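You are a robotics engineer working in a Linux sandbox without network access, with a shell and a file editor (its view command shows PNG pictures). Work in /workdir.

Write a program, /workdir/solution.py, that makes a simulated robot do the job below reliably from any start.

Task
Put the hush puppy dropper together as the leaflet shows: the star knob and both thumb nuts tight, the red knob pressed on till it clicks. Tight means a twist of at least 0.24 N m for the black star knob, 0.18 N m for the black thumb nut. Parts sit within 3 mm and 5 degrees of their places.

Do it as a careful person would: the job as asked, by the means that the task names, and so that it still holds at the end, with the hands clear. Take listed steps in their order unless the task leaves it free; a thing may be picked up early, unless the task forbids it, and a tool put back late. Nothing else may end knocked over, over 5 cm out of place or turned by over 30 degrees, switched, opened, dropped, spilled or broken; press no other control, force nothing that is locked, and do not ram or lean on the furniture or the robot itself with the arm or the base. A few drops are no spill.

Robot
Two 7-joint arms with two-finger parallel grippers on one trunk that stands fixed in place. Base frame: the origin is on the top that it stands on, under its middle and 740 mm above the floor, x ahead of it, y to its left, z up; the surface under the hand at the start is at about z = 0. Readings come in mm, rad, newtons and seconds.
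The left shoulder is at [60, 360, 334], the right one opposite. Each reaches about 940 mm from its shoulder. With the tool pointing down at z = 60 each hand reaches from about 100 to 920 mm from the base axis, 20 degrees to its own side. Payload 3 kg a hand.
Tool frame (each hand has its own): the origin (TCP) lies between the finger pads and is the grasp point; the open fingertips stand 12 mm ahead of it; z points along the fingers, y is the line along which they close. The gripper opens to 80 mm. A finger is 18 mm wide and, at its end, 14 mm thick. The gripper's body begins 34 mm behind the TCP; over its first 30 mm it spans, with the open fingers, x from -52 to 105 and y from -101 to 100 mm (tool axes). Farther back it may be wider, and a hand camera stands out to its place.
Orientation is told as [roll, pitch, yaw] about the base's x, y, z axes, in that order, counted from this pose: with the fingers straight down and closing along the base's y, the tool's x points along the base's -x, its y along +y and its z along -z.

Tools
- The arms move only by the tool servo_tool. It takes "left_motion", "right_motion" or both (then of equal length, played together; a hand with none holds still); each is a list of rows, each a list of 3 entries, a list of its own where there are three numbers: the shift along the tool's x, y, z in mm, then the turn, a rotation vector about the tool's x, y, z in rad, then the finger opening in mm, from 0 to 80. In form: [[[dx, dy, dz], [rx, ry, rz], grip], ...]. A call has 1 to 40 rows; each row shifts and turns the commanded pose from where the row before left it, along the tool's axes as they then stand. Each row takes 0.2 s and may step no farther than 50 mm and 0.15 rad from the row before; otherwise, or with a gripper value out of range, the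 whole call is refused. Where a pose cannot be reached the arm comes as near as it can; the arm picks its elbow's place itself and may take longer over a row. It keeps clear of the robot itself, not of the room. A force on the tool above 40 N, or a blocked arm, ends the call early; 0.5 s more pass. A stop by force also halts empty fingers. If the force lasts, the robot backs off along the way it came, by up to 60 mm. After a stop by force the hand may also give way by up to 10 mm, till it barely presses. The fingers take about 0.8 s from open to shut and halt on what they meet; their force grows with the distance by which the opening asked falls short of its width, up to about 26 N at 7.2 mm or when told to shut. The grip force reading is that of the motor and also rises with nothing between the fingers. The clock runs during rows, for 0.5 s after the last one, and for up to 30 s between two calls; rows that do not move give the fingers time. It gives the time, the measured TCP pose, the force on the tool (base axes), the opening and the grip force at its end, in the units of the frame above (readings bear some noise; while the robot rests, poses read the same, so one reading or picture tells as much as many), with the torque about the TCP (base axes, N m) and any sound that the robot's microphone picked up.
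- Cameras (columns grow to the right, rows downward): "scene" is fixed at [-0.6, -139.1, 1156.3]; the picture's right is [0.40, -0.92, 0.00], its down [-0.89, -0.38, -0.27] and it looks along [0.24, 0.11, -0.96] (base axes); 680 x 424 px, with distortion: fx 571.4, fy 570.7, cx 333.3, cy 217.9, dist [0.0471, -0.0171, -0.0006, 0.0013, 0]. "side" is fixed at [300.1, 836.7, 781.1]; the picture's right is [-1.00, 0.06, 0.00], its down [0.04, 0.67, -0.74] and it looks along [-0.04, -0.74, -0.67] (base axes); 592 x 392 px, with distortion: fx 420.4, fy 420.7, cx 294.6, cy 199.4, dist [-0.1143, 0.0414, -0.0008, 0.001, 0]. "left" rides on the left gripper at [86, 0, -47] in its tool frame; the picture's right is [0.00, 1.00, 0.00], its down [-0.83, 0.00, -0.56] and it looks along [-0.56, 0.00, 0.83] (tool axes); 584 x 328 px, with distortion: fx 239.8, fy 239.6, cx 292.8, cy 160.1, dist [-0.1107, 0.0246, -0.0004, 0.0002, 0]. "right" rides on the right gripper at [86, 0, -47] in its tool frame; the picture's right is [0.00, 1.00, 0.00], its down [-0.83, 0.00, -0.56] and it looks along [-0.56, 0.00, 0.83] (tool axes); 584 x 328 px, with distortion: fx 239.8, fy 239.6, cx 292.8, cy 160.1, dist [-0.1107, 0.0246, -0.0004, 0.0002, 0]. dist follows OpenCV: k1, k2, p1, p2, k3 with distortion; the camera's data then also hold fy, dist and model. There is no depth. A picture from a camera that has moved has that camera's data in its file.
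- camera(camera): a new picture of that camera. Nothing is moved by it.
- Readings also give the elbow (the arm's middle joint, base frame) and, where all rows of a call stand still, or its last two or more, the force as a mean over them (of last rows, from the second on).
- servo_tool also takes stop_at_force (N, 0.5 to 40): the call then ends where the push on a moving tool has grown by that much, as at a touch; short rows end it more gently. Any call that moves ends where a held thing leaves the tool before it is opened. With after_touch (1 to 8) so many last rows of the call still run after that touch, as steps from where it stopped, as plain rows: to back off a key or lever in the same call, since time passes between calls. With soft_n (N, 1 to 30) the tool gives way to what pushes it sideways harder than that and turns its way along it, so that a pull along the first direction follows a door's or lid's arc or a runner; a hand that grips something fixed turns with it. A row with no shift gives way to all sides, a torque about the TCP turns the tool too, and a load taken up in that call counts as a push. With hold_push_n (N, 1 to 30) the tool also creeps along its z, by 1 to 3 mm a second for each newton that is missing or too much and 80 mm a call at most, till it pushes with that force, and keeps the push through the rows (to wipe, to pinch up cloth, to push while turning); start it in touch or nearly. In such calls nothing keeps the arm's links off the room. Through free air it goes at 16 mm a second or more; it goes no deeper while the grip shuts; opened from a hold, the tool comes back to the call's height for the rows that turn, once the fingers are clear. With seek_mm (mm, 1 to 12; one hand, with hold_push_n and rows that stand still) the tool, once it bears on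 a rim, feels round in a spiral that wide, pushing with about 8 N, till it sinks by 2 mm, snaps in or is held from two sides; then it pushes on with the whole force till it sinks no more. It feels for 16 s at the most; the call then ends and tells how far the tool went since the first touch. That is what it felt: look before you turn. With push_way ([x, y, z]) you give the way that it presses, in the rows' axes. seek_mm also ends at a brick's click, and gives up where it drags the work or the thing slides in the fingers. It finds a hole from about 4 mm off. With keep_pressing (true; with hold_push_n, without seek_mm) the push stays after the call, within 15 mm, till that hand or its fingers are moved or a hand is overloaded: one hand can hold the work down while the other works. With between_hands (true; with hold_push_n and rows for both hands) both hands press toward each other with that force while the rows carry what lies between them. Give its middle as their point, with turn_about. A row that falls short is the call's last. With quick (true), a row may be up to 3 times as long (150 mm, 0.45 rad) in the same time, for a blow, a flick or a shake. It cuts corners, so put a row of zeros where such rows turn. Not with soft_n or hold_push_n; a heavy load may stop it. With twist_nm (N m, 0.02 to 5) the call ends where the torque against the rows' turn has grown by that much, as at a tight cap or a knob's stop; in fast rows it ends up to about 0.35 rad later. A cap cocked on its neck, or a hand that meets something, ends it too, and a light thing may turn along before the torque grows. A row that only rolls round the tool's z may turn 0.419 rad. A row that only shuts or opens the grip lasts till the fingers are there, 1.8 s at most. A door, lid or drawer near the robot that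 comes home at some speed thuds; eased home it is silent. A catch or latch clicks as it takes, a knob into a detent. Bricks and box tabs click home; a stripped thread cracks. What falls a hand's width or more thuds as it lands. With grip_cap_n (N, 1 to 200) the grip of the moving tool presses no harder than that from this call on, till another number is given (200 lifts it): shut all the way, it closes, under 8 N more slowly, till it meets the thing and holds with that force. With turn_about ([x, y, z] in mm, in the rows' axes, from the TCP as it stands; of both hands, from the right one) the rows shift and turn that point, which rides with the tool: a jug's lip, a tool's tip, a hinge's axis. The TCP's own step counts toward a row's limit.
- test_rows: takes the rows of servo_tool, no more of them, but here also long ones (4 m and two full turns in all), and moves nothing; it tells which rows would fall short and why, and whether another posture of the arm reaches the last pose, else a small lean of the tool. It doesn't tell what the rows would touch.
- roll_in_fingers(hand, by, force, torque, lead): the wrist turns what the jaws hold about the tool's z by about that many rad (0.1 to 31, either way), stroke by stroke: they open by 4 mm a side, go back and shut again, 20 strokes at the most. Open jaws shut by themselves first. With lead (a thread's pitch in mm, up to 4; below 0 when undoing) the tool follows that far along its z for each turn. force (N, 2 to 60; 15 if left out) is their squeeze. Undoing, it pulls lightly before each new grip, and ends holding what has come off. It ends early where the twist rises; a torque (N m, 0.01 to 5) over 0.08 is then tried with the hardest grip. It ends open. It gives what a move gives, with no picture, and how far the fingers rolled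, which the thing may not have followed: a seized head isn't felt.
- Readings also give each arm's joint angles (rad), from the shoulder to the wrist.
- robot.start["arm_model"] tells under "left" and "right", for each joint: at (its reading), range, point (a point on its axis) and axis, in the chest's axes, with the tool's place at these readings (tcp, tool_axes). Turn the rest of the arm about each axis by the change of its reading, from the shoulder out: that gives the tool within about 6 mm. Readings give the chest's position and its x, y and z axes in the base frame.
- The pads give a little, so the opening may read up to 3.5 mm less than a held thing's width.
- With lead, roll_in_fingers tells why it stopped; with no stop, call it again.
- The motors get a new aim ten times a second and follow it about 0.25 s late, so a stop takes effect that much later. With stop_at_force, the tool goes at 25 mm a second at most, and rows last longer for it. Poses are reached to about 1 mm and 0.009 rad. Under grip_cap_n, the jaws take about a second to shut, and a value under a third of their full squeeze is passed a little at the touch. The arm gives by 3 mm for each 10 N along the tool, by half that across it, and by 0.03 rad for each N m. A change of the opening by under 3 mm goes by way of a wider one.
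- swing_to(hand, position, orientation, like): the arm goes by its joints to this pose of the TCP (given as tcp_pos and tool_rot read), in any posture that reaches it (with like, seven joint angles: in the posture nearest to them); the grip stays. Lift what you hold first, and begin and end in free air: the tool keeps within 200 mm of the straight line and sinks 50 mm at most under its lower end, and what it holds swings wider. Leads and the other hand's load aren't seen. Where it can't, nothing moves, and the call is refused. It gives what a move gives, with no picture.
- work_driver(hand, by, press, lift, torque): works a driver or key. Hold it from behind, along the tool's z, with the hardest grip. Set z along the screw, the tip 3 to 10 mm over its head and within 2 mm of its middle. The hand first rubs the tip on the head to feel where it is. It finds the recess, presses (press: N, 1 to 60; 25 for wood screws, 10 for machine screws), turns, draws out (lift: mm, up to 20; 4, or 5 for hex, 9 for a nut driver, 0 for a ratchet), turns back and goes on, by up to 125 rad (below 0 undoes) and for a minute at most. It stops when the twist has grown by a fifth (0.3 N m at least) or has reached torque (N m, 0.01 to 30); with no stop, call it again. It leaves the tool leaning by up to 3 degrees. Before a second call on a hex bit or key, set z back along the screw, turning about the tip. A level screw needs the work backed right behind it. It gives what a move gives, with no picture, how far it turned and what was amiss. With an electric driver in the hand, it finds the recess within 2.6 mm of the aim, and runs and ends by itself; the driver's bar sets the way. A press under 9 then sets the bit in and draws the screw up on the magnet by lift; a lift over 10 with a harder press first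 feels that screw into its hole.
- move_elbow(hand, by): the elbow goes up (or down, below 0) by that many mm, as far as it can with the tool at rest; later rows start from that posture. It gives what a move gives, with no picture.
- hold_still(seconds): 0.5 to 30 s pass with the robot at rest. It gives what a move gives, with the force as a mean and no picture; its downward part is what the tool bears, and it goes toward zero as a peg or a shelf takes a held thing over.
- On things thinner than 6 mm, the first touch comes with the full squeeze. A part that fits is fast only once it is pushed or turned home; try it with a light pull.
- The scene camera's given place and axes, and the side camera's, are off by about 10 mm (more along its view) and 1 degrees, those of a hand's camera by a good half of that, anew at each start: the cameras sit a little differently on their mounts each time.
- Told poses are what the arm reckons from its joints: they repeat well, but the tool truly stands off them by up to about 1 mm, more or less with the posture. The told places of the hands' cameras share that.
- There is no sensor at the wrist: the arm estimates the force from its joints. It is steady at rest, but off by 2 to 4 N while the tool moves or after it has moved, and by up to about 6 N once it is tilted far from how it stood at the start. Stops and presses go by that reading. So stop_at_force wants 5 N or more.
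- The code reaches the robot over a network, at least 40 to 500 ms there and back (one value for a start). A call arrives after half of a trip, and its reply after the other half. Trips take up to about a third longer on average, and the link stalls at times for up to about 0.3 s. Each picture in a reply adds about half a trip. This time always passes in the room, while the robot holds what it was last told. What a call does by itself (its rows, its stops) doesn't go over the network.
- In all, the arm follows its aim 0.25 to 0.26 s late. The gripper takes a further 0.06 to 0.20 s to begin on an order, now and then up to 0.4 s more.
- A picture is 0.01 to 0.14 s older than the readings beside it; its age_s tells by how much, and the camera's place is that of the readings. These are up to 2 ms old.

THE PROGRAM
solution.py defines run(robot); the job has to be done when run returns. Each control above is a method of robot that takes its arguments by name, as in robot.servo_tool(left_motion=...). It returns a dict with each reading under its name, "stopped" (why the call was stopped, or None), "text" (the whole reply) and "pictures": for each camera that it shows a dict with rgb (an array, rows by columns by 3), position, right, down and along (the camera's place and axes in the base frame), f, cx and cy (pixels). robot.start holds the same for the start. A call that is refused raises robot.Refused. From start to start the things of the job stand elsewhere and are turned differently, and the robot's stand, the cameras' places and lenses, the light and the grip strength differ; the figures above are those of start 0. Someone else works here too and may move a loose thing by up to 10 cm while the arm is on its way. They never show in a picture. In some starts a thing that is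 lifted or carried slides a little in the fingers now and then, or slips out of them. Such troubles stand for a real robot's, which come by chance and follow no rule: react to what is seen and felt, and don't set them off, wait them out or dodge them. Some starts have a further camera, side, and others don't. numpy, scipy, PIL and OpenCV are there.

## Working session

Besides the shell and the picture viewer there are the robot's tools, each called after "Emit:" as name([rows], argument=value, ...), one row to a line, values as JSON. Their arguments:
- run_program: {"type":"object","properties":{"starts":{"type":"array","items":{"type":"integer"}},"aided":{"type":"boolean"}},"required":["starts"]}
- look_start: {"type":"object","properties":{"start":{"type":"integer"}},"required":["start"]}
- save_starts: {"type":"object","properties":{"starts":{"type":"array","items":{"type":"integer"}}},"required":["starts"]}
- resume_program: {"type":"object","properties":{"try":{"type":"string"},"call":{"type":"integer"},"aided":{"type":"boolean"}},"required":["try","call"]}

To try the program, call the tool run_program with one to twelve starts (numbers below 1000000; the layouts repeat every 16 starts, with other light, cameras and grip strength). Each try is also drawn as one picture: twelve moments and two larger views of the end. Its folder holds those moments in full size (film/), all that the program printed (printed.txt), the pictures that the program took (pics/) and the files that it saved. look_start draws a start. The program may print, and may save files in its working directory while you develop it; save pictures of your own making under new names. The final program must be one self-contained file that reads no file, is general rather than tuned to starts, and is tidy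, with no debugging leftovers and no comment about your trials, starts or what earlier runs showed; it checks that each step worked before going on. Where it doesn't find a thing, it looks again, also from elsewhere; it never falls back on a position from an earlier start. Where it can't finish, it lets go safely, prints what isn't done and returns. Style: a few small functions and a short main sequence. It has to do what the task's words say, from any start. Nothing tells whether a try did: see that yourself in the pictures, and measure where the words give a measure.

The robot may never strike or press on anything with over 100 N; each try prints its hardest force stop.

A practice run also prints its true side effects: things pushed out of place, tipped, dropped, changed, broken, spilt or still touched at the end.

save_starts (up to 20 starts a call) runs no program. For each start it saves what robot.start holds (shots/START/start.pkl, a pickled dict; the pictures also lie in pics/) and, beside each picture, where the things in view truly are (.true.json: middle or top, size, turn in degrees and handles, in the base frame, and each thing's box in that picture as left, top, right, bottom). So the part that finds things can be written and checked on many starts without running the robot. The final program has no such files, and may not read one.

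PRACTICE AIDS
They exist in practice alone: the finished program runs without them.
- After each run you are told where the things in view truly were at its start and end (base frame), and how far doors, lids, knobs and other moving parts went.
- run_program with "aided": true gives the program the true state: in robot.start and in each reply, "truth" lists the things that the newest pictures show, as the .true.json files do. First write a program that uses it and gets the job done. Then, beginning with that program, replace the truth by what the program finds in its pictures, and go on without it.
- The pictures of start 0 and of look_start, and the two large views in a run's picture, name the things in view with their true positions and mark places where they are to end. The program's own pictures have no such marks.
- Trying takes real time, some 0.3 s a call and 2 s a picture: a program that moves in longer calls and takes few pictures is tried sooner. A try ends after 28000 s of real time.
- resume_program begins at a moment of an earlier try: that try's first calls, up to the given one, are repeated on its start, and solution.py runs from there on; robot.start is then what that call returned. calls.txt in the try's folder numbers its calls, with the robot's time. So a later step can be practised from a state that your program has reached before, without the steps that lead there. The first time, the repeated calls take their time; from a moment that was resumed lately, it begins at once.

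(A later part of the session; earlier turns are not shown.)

```bash
cd /workdir && cat src/10_head.py src/20_shapes.py src/30_views.py
```

```text
"""Assembles the hush puppy dropper in the order of its leaflet.

The hand cameras are calibrated on a survey of the table. Parts are found by fitting
their shapes to the pictures, and are measured again before each grasp, in the hand
and once seated. Lengths are in mm, angles in rad, poses are 4 x 4 matrices.
"""
from collections import namedtuple
from functools import cache, cached_property
from itertools import combinations, product

import cv2
import numpy as np
from scipy import ndimage
from scipy.optimize import least_squares
from scipy.spatial import cKDTree
from scipy.spatial.distance import cdist
from scipy.spatial.transform import Rotation
from scipy.special import expit

X, Y, Z = np.eye(3)
DOWN = np.diag([-1.0, 1.0, -1.0, 1.0])
norm = np.linalg.norm


class Setback(Exception):
    """An action did not have the intended result."""


# ---------------------------------------------------------------- geometry

def frame(axes, origin):
    axes, origin = np.asarray(axes, float), np.asarray(origin, float)
    pose = np.zeros(np.broadcast_shapes(axes.shape[:-2], origin.shape[:-1]) + (4, 4))
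    pose[..., :3, :3], pose[..., :3, 3], pose[..., 3, 3] = axes, origin, 1
    return pose


def shift(offset):
    return frame(np.eye(3), offset)


def turn(vector, about=(0, 0, 0)):
    axes = Rotation.from_rotvec(vector).as_matrix()
    return frame(axes, about - axes @ about)


def turn_vector(pose):
    return Rotation.from_matrix(pose[..., :3, :3]).as_rotvec()


def inverse(pose):
    return np.linalg.inv(pose)


def apply(pose, points):
    return np.asarray(points) @ pose[:3, :3].T + pose[:3, 3]


def unit(vectors):
    return vectors / np.maximum(norm(vectors, axis=-1, keepdims=True), 1e-9)


def angles(count):
    return np.arange(count) * 2 * np.pi / count


def lean(pose):
    """The angle between a pose's z axis and the vertical."""
    return np.arccos(np.clip(pose[..., 2, 2], -1, 1))


def between(start, end, fractions):
    """Poses on the straight way from start to end."""
    fractions = np.asarray(fractions)[..., None]
    poses = start @ turn(fractions * turn_vector(inverse(start) @ end))
    poses[..., :3, 3] += fractions * (end[:3, 3] - start[:3, 3])
    return poses


def steps(start, end, length, angle):
    """The way from start to end, cut into steps of at most this length and angle."""
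    change = inverse(start) @ end
    count = int(max(norm(change[:3, 3]) / length, norm(turn_vector(change)) / angle)) + 1
    return between(start, end, np.arange(1, count + 1) / count)


# ---------------------------------------------------------------- shapes

def circle(radius, turns=angles(36)):
    return np.column_stack([radius * np.cos(turns), radius * np.sin(turns)])


def rectangle(x0, x1, y0, y1):
    return np.array([(x0, y0), (x1, y0), (x1, y1), (x0, y1)], float)


def loft(*levels):
    """A solid through counter-clockwise outlines, given as (outline, z) from the bottom up."""
    return np.array([np.column_stack([outline, np.full(len(outline), z)]) for outline, z in levels])


def prism(outline, z0, z1):
    return loft((outline, z0), (outline, z1))


def block(x0, x1, y0, y1, z0, z1):
    return prism(rectangle(x0, x1, y0, y1), z0, z1)


def bevelled(x0, x1, y0, y1, z0, z1, bevel):
    inner = rectangle(x0 + bevel, x1 - bevel, y0 + bevel, y1 - bevel).repeat(2, axis=0)
    out = -np.roll(circle(bevel, angles(4)).repeat(2, axis=0), -1, axis=0)
    return loft((inner + out / 100, z0), (inner + out, z0 + bevel), (inner + out, z1 - bevel), (inner + out / 100, z1))


def turned(*profile, at=(0, 0)):
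    return loft(*[(circle(radius) + at, z) for radius, z in profile])


def edge_pieces(solid, outward):
    """Short pieces of a solid's edges: middle, extent and the normals of both faces."""
    around, upward = np.roll(solid, -1, 1) - solid, np.diff(solid, axis=0)
    sides = outward * unit(np.cross(around[:-1] + around[1:], upward))
    cap = np.broadcast_to(Z, sides[:1].shape)
    faces = np.concatenate([-cap, sides, cap])
    edges = np.concatenate([np.stack([solid, around, faces[:-1], faces[1:]], 2),
                            np.stack([solid[:-1], upward, np.roll(sides, 1, 1), sides], 2)])
    for start, extent, first, second in edges.reshape(-1, 4, 3):
        count = int(norm(extent) / 2.5) + 1
        for index in range(count):
            yield start + extent * (index + 0.5) / count, extent / count, first, second


class Shape:
    """A rigid shape: its edges, the 1 mm cells that it fills and points on its surface."""

    def __init__(self, *solids, hollows=()):
        corners = np.concatenate([solid.reshape(-1, 3) for solid in solids])
        self.low = np.floor(corners.min(0)) - 1
        self.cells = np.zeros(np.ceil(corners.max(0) - self.low).astype(int) + 1, bool)
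        for solid, filled in [(s, True) for s in solids] + [(h, False) for h in hollows]:
            self._fill(solid, filled)
        self.edges = self._exposed([piece for solid in solids for piece in edge_pieces(solid, 1)]
                                   + [piece for hollow in hollows for piece in edge_pieces(hollow, -1)])
        self.centre = np.argwhere(self.cells).mean(0) + self.low + 0.5
        self.radius = norm(corners - self.centre, axis=1).max()
        skin = np.argwhere(self.cells & ~ndimage.binary_erosion(self.cells))
        skin = np.random.default_rng(0).permutation(skin)
        self.skin = skin[np.sort(np.unique(skin // 4, axis=0, return_index=True)[1])] + self.low + 0.5

    def _fill(self, solid, filled):
        solid = solid - self.low
        for lower, upper in zip(solid, solid[1:]):
            for level in range(round(lower[0, 2]), round(upper[0, 2])):
                share = np.clip((level + 0.5 - lower[0, 2]) / (upper[0, 2] - lower[0, 2]), 0, 1)
                outline = 5 * (lower + share * (upper - lower))[:, 1::-1]
                fine = np.zeros(5 * np.array(self.cells.shape[:2]), np.uint8)
                cv2.fillPoly(fine, [outline.astype(np.int32)], 1)
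                self.cells[fine[2::5, 2::5] > 0, level] = filled

    def _exposed(self, pieces):
        """The edge pieces that are not buried, each with a point in the air beside it."""
        middle, extent, first, second = np.array(pieces).transpose(1, 0, 2)
        first[self.contains(middle + 1.2 * unit(first + second))] *= -1
        beside = middle + 1.2 * unit(first + second)
        return np.array([middle, extent, first, second, beside])[:, ~self.contains(beside)]

    def contains(self, points):
        index = np.moveaxis((points - self.low).astype(np.int32), -1, 0)
        return self.cells.ravel()[np.ravel_multi_index(index, self.cells.shape, mode="clip")]

    def hides(self, points, eye):
        """Which points cannot be seen from the eye; both are given in the shape's frame."""
        ways = unit(eye - points)
        nearest = ((self.centre - points) * ways).sum(1)
        near = norm(points + np.maximum(nearest, 0)[:, None] * ways - self.centre, axis=1) < self.radius
        along = np.maximum(nearest[near] - self.radius, 0)[:, None] + np.arange(0, 2 * self.radius, 2.0)
        near[near] = self.contains(points[near, None] + along[..., None] * ways[near, None]).any(1)
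        return near


def arm_outline():
    half = np.vstack([circle(26, np.linspace(-1.48, -0.39, 7)), [(49.6, -9.8), (49.6, 9.8)],
                      circle(26, np.linspace(0.39, 0.82, 3)), [(17.7, 123.6)]])
    return np.vstack([half, half[::-1] * (-1, 1)])


def star_outline(mean_radius):
    return circle(mean_radius + 1.6 * np.cos(5 * angles(60)), angles(60))


def ball_profile(radius, height):
    return [(radius * np.cos(a), height + radius * np.sin(a)) for a in np.linspace(-0.86, 1.25, 11)]


SHAPES = {
    "stand": Shape(
        bevelled(-65, 65, -60, 130, 0, 16, 1.5), bevelled(-15, 15, 90, 120, 12, 88, 1.8),
        block(-9.8, 9.8, 95.2, 114.8, 88, 103.4), turned((3.8, 103), (3.8, 116.2), (2.8, 117.2), at=(0, 105)),
        loft((rectangle(-7, 7, 89, 90), 41), (rectangle(-7, 7, 28, 90), 80), (rectangle(-7, 7, 28, 90), 88)),
        turned((34, 16), (34, 20.5)), hollows=[turned((28, 16), (31, 20.5))]),
    "cup": Shape(turned((26.5, 0), (28.5, 26)), hollows=[turned((23.7, 3), (25.4, 26))]),
    "arm": Shape(
        prism(arm_outline(), 0, 16), *[turned((2.7, 16), (2.7, 38), (1.2, 44), at=(x, 0)) for x in (-38.8, 38.8)],
        hollows=[turned((16.6, 0), (16.6, 15), (17.6, 16)), block(-10.6, 10.6, 94.4, 115.6, 0, 16)]),
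    "star knob": Shape(
        turned((13, 0), (13, 15)),
        loft((star_outline(16.4), 15), (star_outline(16.4), 26), (star_outline(15), 28)),
        hollows=[turned((4.3, 0), (4.3, 15))]),
    "nozzle": Shape(
        turned((12.7, 0), (15.9, 10), (15.9, 34), (23, 34), (23, 42), (15, 42), (15, 53), (13.4, 56)),
        hollows=[turned((9, 0), (10.2, 56))]),
    "ring": Shape(turned((23.5, 0), (23.5, 5)), hollows=[turned((15.5, 0), (15.5, 5))]),
    "hopper": Shape(
        turned((24, 0), (24, 6), (19.5, 6), (19.5, 14), (52, 50), (52, 80)),
        block(51, 82, -13, 13, 68, 80), block(-82, -51, -13, 13, 68, 80), block(-38, 38, -7, 7, 0, 6),
        *[turned((3, 80), (3, 103), at=(x, 0)) for x in (-70, 70)],
        *[turned((8, 0), (8, 6), at=(x, 0)) for x in (-38.8, 38.8)],
        hollows=[turned((15.6, 0), (15.6, 15), (49, 51), (49, 80))]),
    "plunger": Shape(turned((6, 0), (9, 6), (9, 18), (14, 19), (14, 26), (7, 34), (6, 34), (6, 55), (10.5, 55),
                            (10.5, 59), (6, 59), (6, 116), (3.5, 116), (3.5, 125), (2, 128))),
    "spring": Shape(turned((9.7, 0), (9.7, 32.5)), hollows=[turned((7.2, 0), (7.2, 32.5))]),
    "bridge": Shape(block(-82, 82, -12, 12, 0, 10),
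                    hollows=[turned((r, 0), (r, 10), at=(x, 0)) for x, r in ((-70, 3.6), (0, 6.7), (70, 3.6))]),
    "thumb nut": Shape(turned((8.7, 0), (8.7, 4), (13.6, 4), (13.8, 9), (13.3, 14)), hollows=[turned((3.3, 0), (3.3, 14))]),
    "red knob": Shape(turned((10.4, 0), *ball_profile(16, 22.4)), hollows=[turned((3.7, 0), (3.7, 13))]),
    "pegs": Shape(
        turned((19, 0), (19, 7)), turned((7, 0), (7, 20), at=(0, 80)), turned((6, 0), (6, 12), at=(90, 0)),
        turned((14, 0), (14, 18), at=(85, 80)), *[block(-68, -32, y - 4, y + 4, 0, 8) for y in (-43, 33)]),
    "pads": Shape(block(-7.9, 8.7, 39.7, 49.3, -5, 9.9), block(-7.9, 8.7, -49.3, -39.7, -5, 9.9)),
    "finger": Shape(loft((rectangle(-13, 13, 10, 29), -40), (rectangle(-13, 13, 10, 29), -24),
                         (rectangle(-10.5, 10.5, -2, 19), -9), (rectangle(-10, 10, -2, 16), 13))),
}
REVERSIBLE = ("ring", "spring", "bridge")


class Part:
    """A thing of a known kind at a pose."""

    def __init__(self, kind, pose):
        self.kind, self.shape, self.pose = kind, SHAPES[kind], pose

    @property
    def centre(self):
        return apply(self.pose, self.shape.centre)

    @property
    def skin(self):
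        return apply(self.pose, self.shape.skin)

    def moved(self, change):
        return Part(self.kind, change @ self.pose)

    def hides(self, points, eye):
        back = inverse(self.pose)
        return self.shape.hides(apply(back, points + 3 * unit(eye - points)), apply(back, eye))


# ---------------------------------------------------------------- pictures

MOUNT = frame([[0, -0.8273, -0.5618], [1, 0, 0], [0, -0.5618, 0.8273]], [86, 0, -47])


def sample(image, pixels):
    """An image's values at (..., 2) pixel positions; zero outside of it."""
    count = pixels.size // 2
    where = np.zeros((count // 64 + 1, 64, 2), np.float32)
    where.reshape(-1, 2)[:count] = pixels.reshape(-1, 2)
    values = cv2.remap(image, where, None, cv2.INTER_LINEAR).reshape(where.size // 2, -1)
    return values[:count].reshape(pixels.shape[:-1] + image.shape[2:])


class View:
    """A hand camera's picture, with the tool pose and finger opening at which it was taken."""

    def __init__(self, picture, tool, opening, mount):
        self.picture, self.tool, self.opening = picture, tool, opening
        self.rgb = np.asarray(picture["rgb"], np.uint8)
        self.pose = tool @ mount
        self.eye = self.pose[:3, 3]
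        self.focal = np.array([picture["f"], picture.get("fy", picture["f"])])
        self.middle = np.array([picture["cx"], picture["cy"]])
        self.distortion = picture.get("dist", [0] * 5)

    def _distort(self, plane):
        k1, k2, p1, p2, k3 = self.distortion
        x, y = plane[..., 0], plane[..., 1]
        square = np.minimum(x * x + y * y, 4)
        scale = 1 + square * (k1 + square * (k2 + square * k3)) + 2 * (p1 * y + p2 * x)
        return np.stack([x * scale + p2 * square, y * scale + p1 * square], -1)

    def project(self, points):
        local = (points - self.eye) @ self.pose[:3, :3]
        plane = np.clip(local[..., :2] / np.maximum(local[..., 2:], 1e-3), -9, 9)
        return self._distort(plane) * self.focal + self.middle

    def rays(self, pixels):
        """The pixels' directions in the camera's axes."""
        plane = wanted = (pixels - self.middle) / self.focal
        for _ in range(12):
            plane = plane + wanted - self._distort(plane)
        return np.column_stack([plane, np.ones(len(plane))])

    def cover(self, *clouds):
        """A mask of the convex outlines of point clouds."""
        mask = np.zeros(self.rgb.shape[:2], np.uint8)
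        for cloud in clouds:
            cv2.fillConvexPoly(mask, cv2.convexHull(self.project(cloud).round().astype(np.int32)), 1)
        return mask

    @cached_property
    def clear(self):
        """1 where the picture is not taken up by the hand's own fingers."""
        finger, sides = SHAPES["finger"].skin, () if self.opening is None else (1, -1)
        slices = [(finger[abs(finger[:, 2] - z) < 9] + self.opening / 2 * Y) * (1, side, 1)
                  for z in range(-35, 15, 8) for side in sides]
        return np.pad(1 - self.cover(*[apply(self.tool, cloud) for cloud in slices])[3:-3, 3:-3], 3)

    @cached_property
    def slopes(self):
        """The colour gradients along columns and rows, relative to the local brightness."""
        smooth = cv2.GaussianBlur(self.rgb.astype(np.float32), (0, 0), 0.7)
        level = cv2.GaussianBlur(smooth.mean(2), (0, 0), 4)[..., None] + 30
        return [cv2.Scharr(smooth, -1, *order, scale=1 / 32) / level for order in ((1, 0), (0, 1))]

    @cached_property
    def colours(self):
        """How far each pixel (0 to 255) has each colour, judged against the wood of the table."""
        r, g, b = np.log(cv2.GaussianBlur(self.rgb.astype(np.float32), (0, 0), 0.8) + 12).transpose(2, 0, 1)
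        wooden = (abs(r - b - 0.45) < 0.2) & (r - g < 0.35) & (r > np.percentile(r, 30))
        warmth, level = np.median(np.append((r - b)[wooden], 0.4)), np.percentile(r, 70)
        red, teal, yellow = expit((r - g - 0.47) / 0.04), expit((g - r - 0.14) / 0.03), expit((g - b - 0.5) / 0.05)
        warm, dark = expit((r - b - 0.65 * warmth) / 0.025), expit((level - g - 0.62) / 0.1)
        plain = (1 - red) * (1 - teal)
        ground = plain * warm * expit((g - level + 1) / 0.1)
        shares = {"red": red, "teal": teal, "yellow": plain * yellow, "ground": ground,
                  "steel": (plain - ground) * expit((r - b + 0.15) / 0.025),
                  "white": plain * (1 - warm) * (1 - dark), "black": plain * dark * (1 - yellow)}
        return {name: (255 * share).astype(np.uint8) for name, share in shares.items()}

    @cached_property
    def edge_maps(self):
        """Nearness (0 to 255) to an edge, for eight directions, stacked one above the other."""
        maps, (du, dv) = [], self.slopes
        for nu, nv in circle(1, angles(16)[:8]).astype(np.float32):
            strength = np.maximum(norm(du * nu + dv * nv, axis=-1) - norm(du * nv - dv * nu, axis=-1), 0)
            distinct = (255 * strength ** 2 / (strength ** 2 + 0.07 ** 2)).astype(np.uint8)
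            maps.append(cv2.GaussianBlur(cv2.dilate(distinct, np.ones((3, 3))), (0, 0), 1.2) * self.clear)
        return np.vstack(maps)

    def sees(self, points):
        return sample(self.clear, self.project(points)) > 0

    def contrast(self, pixels, normals):
        """The strength of edges that run across the normals at these pixels."""
        du, dv = (sample(slope, pixels) for slope in self.slopes)
        nu, nv = normals[..., :1], normals[..., 1:]
        return np.maximum(norm(du * nu + dv * nv, axis=-1) - norm(du * nv - dv * nu, axis=-1), 0)

    def outline(self, part, others=(), most=500):
        """A part's visible edges: points, pixels, normals in the picture and weights."""
        middle, extent, first, second, beside = part.shape.edges
        eye = apply(inverse(part.pose), self.eye)
        facing = [((eye - middle) * face).sum(1) > 0 for face in (first, second)]
        rim = facing[0] != facing[1]
        keep = np.flatnonzero(rim | facing[0] & ((first * second).sum(1) < 0.8))
        keep = keep[::len(keep) // most + 1]
        keep = keep[~part.shape.hides(beside[keep], eye)]
        for other in others:
            if other is not part:
                keep = keep[~other.hides(apply(part.pose, middle[keep]), self.eye)]
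        keep = keep[self.sees(apply(part.pose, middle[keep]))]
        points = apply(part.pose, middle[keep])
        pixels = self.project(points)
        along = 10 * (self.project(apply(part.pose, middle[keep] + extent[keep] / 10)) - pixels)
        weights = np.minimum(norm(along, axis=1), 4) * np.where(rim[keep], 1, 0.5)
        return points, pixels, unit(along)[:, ::-1] * (1, -1), weights

    def nearest_edges(self, pixels, normals, reach):
        """How far along the normals the picture's edges lie, and how distinct they are (0 to 1)."""
        offsets = np.arange(-reach - 0.5, reach + 0.6, 0.5)
        profile = self.contrast(pixels[:, None] + offsets[:, None] * normals[:, None], normals[:, None])
        before, here, after = profile[:, :-2], profile[:, 1:-1], profile[:, 2:]
        places = offsets[1:-1] + 0.25 * (after - before) / np.maximum(2 * here - before - after, 1e-6)
        distinct = here ** 2 / (here ** 2 + 0.05 ** 2) * (here >= before) * (here > after)
        best = np.arange(len(pixels)), (distinct * here ** 0.3 / (1 + (2 * places / reach) ** 2)).argmax(1)
        return np.clip(places[best], -reach, reach), distinct[best]


# ---------------------------------------------------------------- measuring

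def edge_equations(parts, views, others, pivot, reach):
    """For each visible edge piece: its pixel motion per shift and turn, its miss, distinctness and weight."""
    rows = [np.zeros((0, 9))]
    for view, part in product(views, parts):
        points, pixels, normals, weights = view.outline(part, [*parts, *others])
        if len(points):
            motion = ((view.project(points[:, None] + 0.1 * np.eye(3)) - pixels[:, None]) * normals[:, None]).sum(2) * 10
            rows.append(np.column_stack([motion, np.cross(points - pivot, motion),
                                         *view.nearest_edges(pixels, normals, reach), weights]))
    rows = np.concatenate(rows)
    return rows[:, :6], *rows[:, 6:].T


def fit(parts, views, slack, others=(), reaches=(6, 4, 3, 2, 2)):
    """The rigid motion that lays the parts' edges on those in the pictures.

    slack gives the expected size of the shifts along, and the turns about, the base axes.
    """
    pivot, total, change = parts[-1].centre, np.zeros(6), np.eye(4)
    stiffness = np.diag(20 / np.square(slack))
    for reach in reaches:
        motion, miss, distinct, weight = edge_equations(
            [part.moved(change) for part in parts], views, others, pivot + total[:3], reach)
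        step = np.zeros(6)
        for scale in (0.6, 0.4, 0.3, 0.25, 0.25):
            trusted = motion.T * distinct * weight / (1 + ((miss - motion @ step) / (scale * reach)) ** 2)
            step = np.linalg.solve(trusted @ motion + stiffness, trusted @ miss - stiffness @ total)
        change = shift(step[:3]) @ turn(step[3:], pivot + total[:3]) @ change
        total += step
    return change


def support(parts, views, others=()):
    """The share of the parts' visible edges that the pictures confirm."""
    _, miss, distinct, weight = edge_equations(parts, views, others, 0, 2)
    return (weight * distinct / (1 + (miss / 1.2) ** 4)).sum() / (weight.sum() + 10)


def matched_rays(views):
    """Features that two views share: the views' indices and the rays in both."""
    sift, found = cv2.SIFT_create(contrastThreshold=0.015, enable_precise_upscale=True), []
    for view in views:
        spots, traits = sift.detectAndCompute(view.rgb, cv2.erode(view.clear, np.ones((25, 25))))
        found.append((view.rays(np.reshape([spot.pt for spot in spots], (-1, 2))), traits))
    matches = [(i, j, found[i][0][best.queryIdx], found[j][0][best.trainIdx])
               for i, j in combinations(range(len(views)), 2) if min(len(found[i][0]), len(found[j][0])) > 1
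               for best, runner_up in cv2.BFMatcher().knnMatch(found[i][1], found[j][1], k=2)
               if best.distance < 0.8 * runner_up.distance]
    return [np.array(column) for column in zip(*matches)]


def landmarks(views):
    """Points on patterned surfaces, where matched rays meet in clusters."""
    first, second, *rays = matched_rays(views)
    poses = np.array([view.pose for view in views])
    a, b = (unit(np.einsum("nij,nj->ni", poses[index, :3, :3], ray)) for index, ray in zip((first, second), rays))
    base, normal = poses[second, :3, 3] - poses[first, :3, 3], np.cross(a, b)
    points = poses[first, :3, 3] + a * ((np.cross(base, b) * normal).sum(1) / ((normal ** 2).sum(1) + 1e-9))[:, None]
    points = points[(abs((base * unit(normal)).sum(1)) < 2) & (norm(normal, axis=1) > 0.15)]
    return points[cKDTree(points).query(points, 4)[0][:, -1] < 15]


def calibrate(views):
    """The camera's pose on the hand for which matched rays meet and the open pads are in their places."""
    first, second, first_rays, second_rays = matched_rays(views)
    tools = np.array([view.tool for view in views])

    def misses(mount, keep=slice(None)):
        one, two = tools[first[keep]] @ mount, tools[second[keep]] @ mount
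        a = np.einsum("nij,nj->ni", one[:, :3, :3], first_rays[keep])
        b = np.einsum("nij,nj->ni", two[:, :3, :3], second_rays[keep])
        planes = np.cross(one[:, :3, 3] - two[:, :3, 3], [a, b])
        return views[0].focal[0] * (planes[0] * b).sum(1) / np.sqrt((planes ** 2).sum((0, 2)) + 1)

    def improved(mount, gate, may_shift):
        def changed(change):
            return shift(may_shift * change[:3]) @ turn(change[3:] / 1000) @ mount

        keep = abs(misses(mount)) < gate
        return changed(least_squares(lambda change: misses(changed(change), keep), np.zeros(6),
                                     loss="cauchy", f_scale=gate / 4).x)

    mount = MOUNT
    for gate in (15, 4, 1.5):
        mount = improved(mount, gate, True)
    in_hand = [View(view.picture, np.eye(4), None, mount) for view in views]
    offset = fit([Part("pads", np.eye(4))], in_hand, (9, 9, 9, 1e-4, 1e-4, 1e-4), reaches=(12, 8, 5, 3, 2))
    print("pads", offset[:3, 3], len(first))  # dev
    return improved(improved(inverse(offset) @ mount, 4, False), 1.5, False)
```

```bash
cd /workdir && cat src/40_find.py src/50_arm.py
```

```text
# ---------------------------------------------------------------- finding

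CELL = 5
TABLE = np.stack(np.meshgrid(np.arange(20, 700, CELL), np.arange(-640, 760, CELL), 0.0, indexing="ij"), -1)[:, :, 0]
FREE = (15, 15, 15, 0.5, 0.5, 0.5)
LEVEL = (15, 15, 15, 1e-4, 1e-4, 0.5)


def attitudes(leans, headings, spins=1):
    """Orientations: spun about the own axis, leant over by these degrees, and headed all round."""
    return [turn(Z * heading) @ turn(X * np.radians(degrees)) @ turn(Z * spin / 2)
            for degrees, heading, spin in product(leans, angles(headings), angles(spins))]


TUMBLED = attitudes([0, 180], 1) + attitudes([30, 150], 8) + attitudes([60, 90, 120], 14)

# A kind's colour, the height and size of its patch from above, the likeness of a sure match, its ways of resting.
Look = namedtuple("Look", "colour height size sure rests")
LOOKS = {
    "stand": Look("teal", 15, 45, 0.55, attitudes([0], 60)),
    "bridge": Look("teal", 18, 12, 0.7, attitudes([0], 72)[:36] + attitudes([90], 72)[:36]),
    "arm": Look("white", 20, 18, 0.6, attitudes([0, 168], 60)),
    "hopper": Look("steel", 70, 28, 0.5, attitudes([0], 48)[:24] + attitudes([62], 36) + attitudes([180], 48)[:24]),
    "ring": Look("red", 14, 15, 0.62, attitudes([0], 1) + attitudes([30], 8)),
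    "plunger": Look("red", 26, 9, 0.5, attitudes([0], 1) + attitudes([75, 93], 48)),
    "red knob": Look("red", 24, 10, 0.72, TUMBLED),
    "cup": Look("white", 22, 18, 0.72, TUMBLED),
    "nozzle": Look("white", 34, 14, 0.6, TUMBLED),
    "thumb nut": Look("black", 13, 8, 0.76, TUMBLED),
    "star knob": Look("black", 22, 11, 0.66, TUMBLED),
    "spring": Look("steel", 20, 6, 0.6, attitudes([0], 1) + attitudes([60], 14) + attitudes([90], 24)[:12]),
}


def top_view(views, colour, height, hidden_by=()):
    """The mean share of a colour over the table at this height."""
    total, count = np.zeros((2,) + TABLE.shape[:2])
    for view in views:
        pixels, shown = view.project(TABLE + height * Z), view.clear * (1 - view.cover(*hidden_by))
        total += sample(view.colours[colour] * shown, pixels) / 255
        count += sample(shown, pixels)
    return total / (count + 0.3)


def likely_spots(kind, views, known, count=8):
    """Places where a patch of the kind's colour and size lies amid bare table."""
    colour, height, size = LOOKS[kind][:3]
    share, bare = top_view(views, colour, height), top_view(views, "ground", 4) > 0.6
    xx, xy, yy = (ndimage.gaussian_filter(share, size / CELL, order, mode="nearest") for order in ((2, 0), 1, (0, 2)))
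    patches = -(xx + yy + np.hypot(xx - yy, 2 * xy)) * (size / CELL) ** 2
    patches *= ndimage.gaussian_filter(1.0 * bare, (20 + size) / CELL, mode="constant")
    peaks = (patches == ndimage.maximum_filter(patches, 5)) & (patches > 0.001)
    spots = TABLE[peaks][np.argsort(-patches[peaks])] + height * Z
    for part in known:
        spots = spots[cKDTree(part.skin[:, :2]).query(spots[:, :2])[0] > 6]
    return spots[:count]


def rough_match(part, views):
    """The part shifted to where its edges and colour match the pictures best, with a score."""
    probes, best = [], np.zeros(3)
    for view in views:
        _, pixels, normals, weights = view.outline(part, most=100)
        if len(pixels):
            pick = np.searchsorted(weights.cumsum(), np.linspace(0.01, 0.99, 50) * weights.sum())
            layer = np.round(np.arctan2(normals[pick, 1], normals[pick, 0]) * 8 / np.pi) % 8
            probes.append((view, pixels[pick] + np.outer(layer, (0, len(view.rgb))),
                           view.project(apply(part.pose, part.shape.skin[:25]))))
    for span, heights in ((np.linspace(-0.9, 0.9, 9 + 2 * int(part.shape.radius / 14)) * part.shape.radius, [8]),
                          (np.linspace(-5, 5, 5), [-8, 0, 8])):
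        shifts = best + np.stack(np.meshgrid(span, span, heights), -1).reshape(-1, 3)
        scores = np.zeros(len(shifts))
        for view, edges, inside in probes:
            slide = view.project(part.centre + shifts) - view.project(part.centre)
            scores += sample(view.edge_maps, edges[:, None] + slide).mean(0)
            scores += sample(view.colours[LOOKS[part.kind].colour], inside[:, None] + slide).mean(0) / 2
        best = shifts[scores.argmax()]
    return scores.max(), part.moved(shift(best))


def likeness(part, views, others=()):
    """How well the pictures show this part at this pose, by edges and colour (0 to 1)."""
    points, shares = part.skin[:150], [np.zeros(10)]
    if part.kind == "plunger":
        points = apply(part.pose, part.shape.skin[abs(part.shape.skin[:, 2] - 26) < 7])
    for view in views:
        shown = view.sees(points)
        for other in others:
            if other is not part:
                shown &= ~other.hides(points, view.eye)
        shares.append(sample(view.colours[LOOKS[part.kind].colour], view.project(points))[shown] / 255)
    return support([part], views, others) * min(0.3 + 1.4 * np.concatenate(shares).mean(), 1)


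def settle(part, views, others=(), reaches=(6, 4, 3, 2, 2)):
    """The part fitted to the pictures; exactly upright unless they clearly show a lean."""
    part = part.moved(fit([part], views, FREE, others, reaches))
    if part.kind in REVERSIBLE and lean(part.pose) > np.pi / 2:
        part = Part(part.kind, part.pose @ turn(np.pi * X, part.shape.centre))
    if lean(part.pose) > 0.3:
        return part
    level = part.moved(turn(unit(np.cross(part.pose[:3, 2], Z)) * lean(part.pose), part.centre))
    level = level.moved(fit([level], views, LEVEL, others, (3, 2)))
    return level if support([level], views, others) > support([part], views, others) - 0.06 else part


def overlap(part, others):
    return any(other.shape.contains(apply(inverse(other.pose), part.skin)).mean() > 0.15
               or part.shape.contains(apply(inverse(part.pose), other.skin)).mean() > 0.15 for other in others)


def match(kind, spot, rests, views, known):
    """Poses near a spot that a part of this kind could have, each with its likeness."""
    views = sorted((view for view in views if view.sees(spot[None])[0]), key=lambda view: norm(view.eye - spot))[:6]
    others = [part for part in known if norm(part.centre - spot) < part.shape.radius + SHAPES[kind].radius + 20]
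    guesses = []
    for part in [Part(kind, rest) for rest in rests if len(views) > 1]:
        patch = apply(part.pose, 26 * Z) if kind == "plunger" else part.centre
        guesses.append(rough_match(part.moved(shift([*(spot - patch)[:2], -part.skin[:, 2].min()])), views[:4]))
    fits = [settle(part, views, others) for _, part in sorted(guesses, key=lambda guess: -guess[0])[:1 + len(rests) // 25]]
    return [(likeness(part, views, others) + 0.03 * (lean(part.pose) < 0.01), part) for part in fits
            if -5 < part.skin[:, 2].min() < 25 and not overlap(part, others)]


def find(kind, views, known):
    """What may be a part of this kind, besides the known ones: likeness and part, the best first."""
    spots, matches = likely_spots(kind, views, known), []
    for upright, spot in product((True, False), spots):
        matches += match(kind, spot, [rest for rest in LOOKS[kind].rests if (lean(rest) < 0.01) == upright], views, known)
        if any(score > LOOKS[kind].sure for score, _ in matches):
            break
    return sorted(matches, key=lambda found: -found[0])


# ---------------------------------------------------------------- the arms

HAND_SPHERES = np.array([(0, 0, -170, 85), (0, 0, -120, 85), (0, 70, -65, 62), (0, -70, -65, 62), (80, 0, -60, 68)])
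SPHERE_RADII = np.append(np.repeat([105, 98, 95], 6), HAND_SPHERES[:, 3])


class Arm:
    """One arm with its gripper and camera. load is the held part, posed in the tool's frame."""

    def __init__(self, robot, side, readings):
        self.robot, self.side, self.readings = robot, side, readings
        self.mount, self.opening, self.load = MOUNT, 80.0, None
        model = readings["arm_model"][side]
        chest = frame(np.transpose(readings["chest axes"]), readings["chest position"])
        self.zero, self.limits = np.array(model["at"]), np.transpose(model["range"])
        self.points, self.axes = apply(chest, model["point"]), unit(model["axis"] @ chest[:3, :3].T)
        self.zero_pose = chest @ frame(np.transpose(model["tool_axes"]), model["tcp"])

    def chain(self, joints):
        """For rows of joint angles: the tool poses, and each joint's point and axis."""
        pose, points, axes = np.tile(np.eye(4), (len(joints), 1, 1)), [], []
        for angle, point, axis in zip((joints - self.zero).T, self.points, self.axes):
            points.append(pose[:, :3, :3] @ point + pose[:, :3, 3])
            axes.append(pose[:, :3, :3] @ axis)
            pose = pose @ turn(angle[:, None] * axis, point)
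        return pose @ self.zero_pose, np.stack(points, 1), np.stack(axes, 1)

    def postures(self, goals):
        """Elbow-up joint angles for tool poses, and their strain: infinite where out of reach."""
        wrist = goals[:, :3, 3] - 200 * goals[:, :3, 2] - self.points[0]
        bearing = np.arctan2(wrist[:, 1], wrist[:, 0])
        yaw = np.arctan2(-goals[:, 1, 0] - goals[:, 0, 1], goals[:, 1, 1] - goals[:, 0, 0])
        joints, middle = np.tile([0, 0, 0, 2.3, 0, 0.85, 0], (len(goals), 1)), self.limits[:, 6].mean()
        joints[:, 0] = self.axes[0, 2] * bearing
        joints[:, 6] = (self.axes[0, 2] * (bearing - yaw) - middle + np.pi) % (2 * np.pi) + middle - np.pi
        for _ in range(40):
            pose, points, axes = self.chain(joints)
            error = np.hstack([(goals - pose)[:, :3, 3], 250 * turn_vector(goals @ inverse(pose))])
            effect = np.concatenate([np.cross(axes, pose[:, None, :3, 3] - points), 250 * axes], 2)
            step = effect @ np.linalg.solve(effect.transpose(0, 2, 1) @ effect + 400 * np.eye(6), error[..., None])
            step = step[..., 0] / np.maximum(abs(step).max(1) / 0.25, 1)
            joints = np.clip(joints + step, self.limits[0] + 0.1, self.limits[1] - 0.1)
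        spare = np.minimum(joints - self.limits[0], self.limits[1] - joints)
        strain = np.exp(-spare / 0.15).sum(1) + np.exp(-(joints[:, 3] - 0.6) / 0.2) + 0.3 * joints[:, 2] ** 2
        return joints, np.where(norm(error, axis=1) < 1, strain, np.inf)

    def spheres(self, joints):
        """The middles of the spheres that stand for the upper arm, forearm, wrist and hand."""
        poses, points, _ = self.chain(joints)
        links = np.linspace(points[:, [1, 3, 4]], points[:, [3, 4, 6]], 6, axis=2).reshape(len(joints), -1, 3)
        return np.hstack([links, HAND_SPHERES[:, :3] @ poses[:, :3, :3].transpose(0, 2, 1) + poses[:, None, :3, 3]])

    def reading(self, name):
        return np.array(self.readings[f"{self.side}_{name}"], float)

    @property
    def pose(self):
        return frame(Rotation.from_euler("xyz", self.reading("tool_rot")).as_matrix(), self.reading("tcp_pos")) @ DOWN

    @property
    def width(self):
        return float(self.reading("gripper_width"))

    def call(self, tool, **arguments):
        reply = getattr(self.robot, tool)(**arguments)
        self.readings.update(reply)
        return reply

    def rows(self, poses):
        changes = inverse([self.pose, *poses[:-1]]) @ poses
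        return [[change[:3, 3].tolist(), turn_vector(change).tolist(), self.opening] for change in changes]

    def servo(self, poses, **options):
        return self.call("servo_tool", **{f"{self.side}_motion": self.rows(poses)}, **options)

    def verdict(self, *goals):
        return self.call("test_rows", **{f"{self.side}_motion": self.rows(goals)})["text"]

    def can_follow(self, *goals):
        return "every row is in reach" in self.verdict(*goals)

    def can_reach(self, goal):
        return "no clear posture" not in self.verdict(goal)

    def glide(self, *goals, step=35):
        """Moves through free air, straight from goal to goal."""
        poses = np.concatenate([steps(start, end, step, 0.12) for start, end in zip((self.pose, *goals), goals)])
        for first in range(0, len(poses), 40):
            if stop := self.servo(poses[first:first + 40])["stopped"]:
                raise Setback(f"the {self.side} hand was stopped ({stop})")

    def feel(self, goal, force=6):
        """Moves straight and slowly; tells whether a touch ended the move."""
        return bool(self.servo(steps(self.pose, goal, 2.5, 0.05), stop_at_force=force)["stopped"])

    def push(self, force, rows=5, **options):
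        """Presses straight down with this force."""
        return self.servo([self.pose] * rows, hold_push_n=force, push_way=(-self.pose[2, :3]).tolist(), **options)

    def swing(self, goal):
        orientation = Rotation.from_matrix((goal @ DOWN)[:3, :3]).as_euler("xyz")
        reply = self.call("swing_to", hand=self.side, position=goal[:3, 3].tolist(),
                          orientation=orientation.tolist(), like=self.postures(goal[None])[0][0].tolist())
        if reply["stopped"]:
            raise Setback(f"the {self.side} arm was stopped ({reply['stopped']})")

    def grip(self, opening, force=200):
        self.opening = float(np.clip(opening, 0, 80))
        self.servo([self.pose] * 3, grip_cap_n=force)

    def look(self):
        self.call("hold_still", seconds=0.5)
        picture = self.call("camera", camera=self.side)["pictures"][self.side]
        return View(picture, self.pose, self.width, self.mount)


# ---------------------------------------------------------------- free space

def hand_boxes(width, opening):
    """The hand's half on tool +y as boxes: lower and upper corners, and the gap wanted round each."""
    inner, outer = width / 2, opening / 2
    boxes = np.array([(-9.5, inner, -9, 9.5, outer + 15, 10.5, 3), (-11, inner, -17, 11, outer + 22, -9, 4),
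                      (-12, inner + 6, -34, 12, outer + 27, -17, 4), (-32, 0, -110, 32, 103, -34, 8),
                      (-52, 0, -95, 105, 22, -34, 8), (-55, 0, -210, 55, 55, -110, 20)])
    return boxes[:, :3], boxes[:, 3:6], boxes[:, 6]


def hand_gaps(boxes, tool, points):
    """The distances of points from the hand, in units of the wanted gap."""
    low, high, wanted = boxes
    local = (points - tool[:3, 3]) @ tool[:3, :3]
    local[:, 1] = abs(local[:, 1])
    near = (local[:, 2] < 22) & (local[:, 1] < 130) & (abs(local[:, 0] - 20) < 120)
    gaps, local = np.full(len(points), 9.0), local[near, None]
    gaps[near] = (norm(local - np.clip(local, low, high), axis=2) / wanted).min(1)
    return gaps


def gap_cost(gaps):
    return 2 * np.exp(-2 * np.maximum(gaps, 0)) + BLOCKED * (gaps < 0.15)


def column(x, y, radii, heights):
    levels = np.arange(10, heights[-1], 15)
    return turned(*zip(np.interp(levels, heights, radii), levels), at=(x, y)).reshape(-1, 3)


BLOCKED = 100
TRUNK = np.vstack([column(0, 0, (50, 48, 0), (0, 130, 165)), column(-60, 0, (26, 26), (0, 800)),
                   *[column(60, y, (78, 60, 65, 105, 105, 60), (0, 140, 220, 290, 370, 410)) for y in (360, -360)]])


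class Room:
    """What is known of the table: loose and seated parts, the boards, and space not seen to be free."""

    def __init__(self):
        self.loose, self.seated, self.fixtures = [], [], []
        self.floor, self.bare = np.zeros(TABLE.shape[:2]), np.zeros(TABLE.shape[:2], bool)
        self.unseen, self.risk = np.zeros((0, 3)), np.zeros(0)

    def things(self, without=None):
        return [part for part in self.loose + self.seated + self.fixtures if part is not without]

    def chart(self, views):
        """Maps the boards and the bare table, and clears the space through which they were seen."""
        outlines = [part.skin for part in self.loose + self.seated]
        patches, _ = ndimage.label(top_view(views, "ground", 4, outlines) > 0.6)
        self.bare = ndimage.binary_fill_holes(patches == np.bincount(patches[patches > 0]).argmax())
        yellow = ndimage.binary_opening(self.bare * top_view(views, "yellow", 8, outlines) > 0.5, iterations=2)
        patches, count = ndimage.label(ndimage.binary_dilation(yellow, iterations=5))
        self.floor[:] = 0
        for label in range(1, count + 1):
            cv2.fillConvexPoly(self.floor, cv2.convexHull(np.argwhere((yellow * patches).T == label)), 8)
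        cells = TABLE[::3, ::3][~self.bare[::3, ::3], None] + np.arange(20, 280, 15)[:, None] * Z
        free = np.zeros(cells.shape[:2], bool)
        for view in views:
            ground = cv2.morphologyEx(view.colours["ground"] * view.clear, cv2.MORPH_OPEN, np.ones((7, 7)))
            landing = view.eye + (cells - view.eye) * view.eye[2] / np.maximum(view.eye - cells, 1)[..., 2:]
            free |= (self.lookup(self.bare, landing) > 0) & (sample(ground, view.project(cells)) > 128)
        self.unseen, marks = cells[free.cumsum(1) == 0], landmarks(views)
        marks = marks[self.lookup(self.bare, marks) == 0]
        beneath = (marks[:, None] - np.arange(10, 280, 15)[:, None] * Z).reshape(-1, 3)
        self.risk = 0.004 + 0.3 * np.exp(-self.unseen[:, 2] / 30) + 3 * (cKDTree(beneath).query(self.unseen)[0] < 18)

    @staticmethod
    def lookup(chart, points):
        return sample(chart.astype(np.float32), (points - TABLE[0, 0])[..., 1::-1] / CELL)

    def skins(self, without=None):
        return np.vstack([np.zeros((0, 3)), *[part.skin for part in self.things(without)]])

    def obstacles(self, without=None):
        return np.vstack([TRUNK, self.skins(without)])

    def crowding(self, tools, width, opening, without=None):
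        """A cost for each tool pose that grows as the hand nears anything."""
        boxes = low, high, wanted = hand_boxes(width, opening)
        corners = np.array([np.where(pick, low, high) * (1, side, 1) for *pick, side in product(*[(0, 1)] * 3, (1, -1))])
        middle, spread = tools[:, :3, 3].mean(0), norm(np.ptp(tools[:, :3, 3], axis=0)) + 260
        solid, near = self.obstacles(without), norm(self.unseen - middle, axis=1) < spread
        solid, unseen, risk, costs = solid[norm(solid - middle, axis=1) < spread], self.unseen[near], self.risk[near], []
        for tool in tools:
            placed = apply(tool, corners)
            gap = ((placed[..., 2] - self.lookup(self.floor, placed)) / wanted).min()
            costs.append(gap_cost(2 * gap) + gap_cost((TABLE[-1, 0, 0] - placed[..., 0].max()) / 20))
            if costs[-1] < BLOCKED:
                costs[-1] += gap_cost(hand_gaps(boxes, tool, solid).min(initial=9))
                costs[-1] += risk[hand_gaps(boxes, tool, unseen) < 1].sum()
        return np.array(costs)

    def distance_to_tall(self, spots, without):
        cloud = np.vstack([self.obstacles(without), self.unseen])
        return cKDTree(cloud[cloud[:, 2] > 45, :2]).query(spots[:, :2])[0]

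    def free_spots(self, radius, without):
        """Places on the table or a board with this much level, empty room round them."""
        empty = self.bare & (ndimage.morphological_gradient(self.floor, 3) == 0)
        spots = (TABLE + self.floor[..., None] * Z)[ndimage.distance_transform_edt(empty) * CELL > min(radius, 50)]
        return spots[cKDTree(self.obstacles(without)[:, :2]).query(spots[:, :2])[0] > radius]
```

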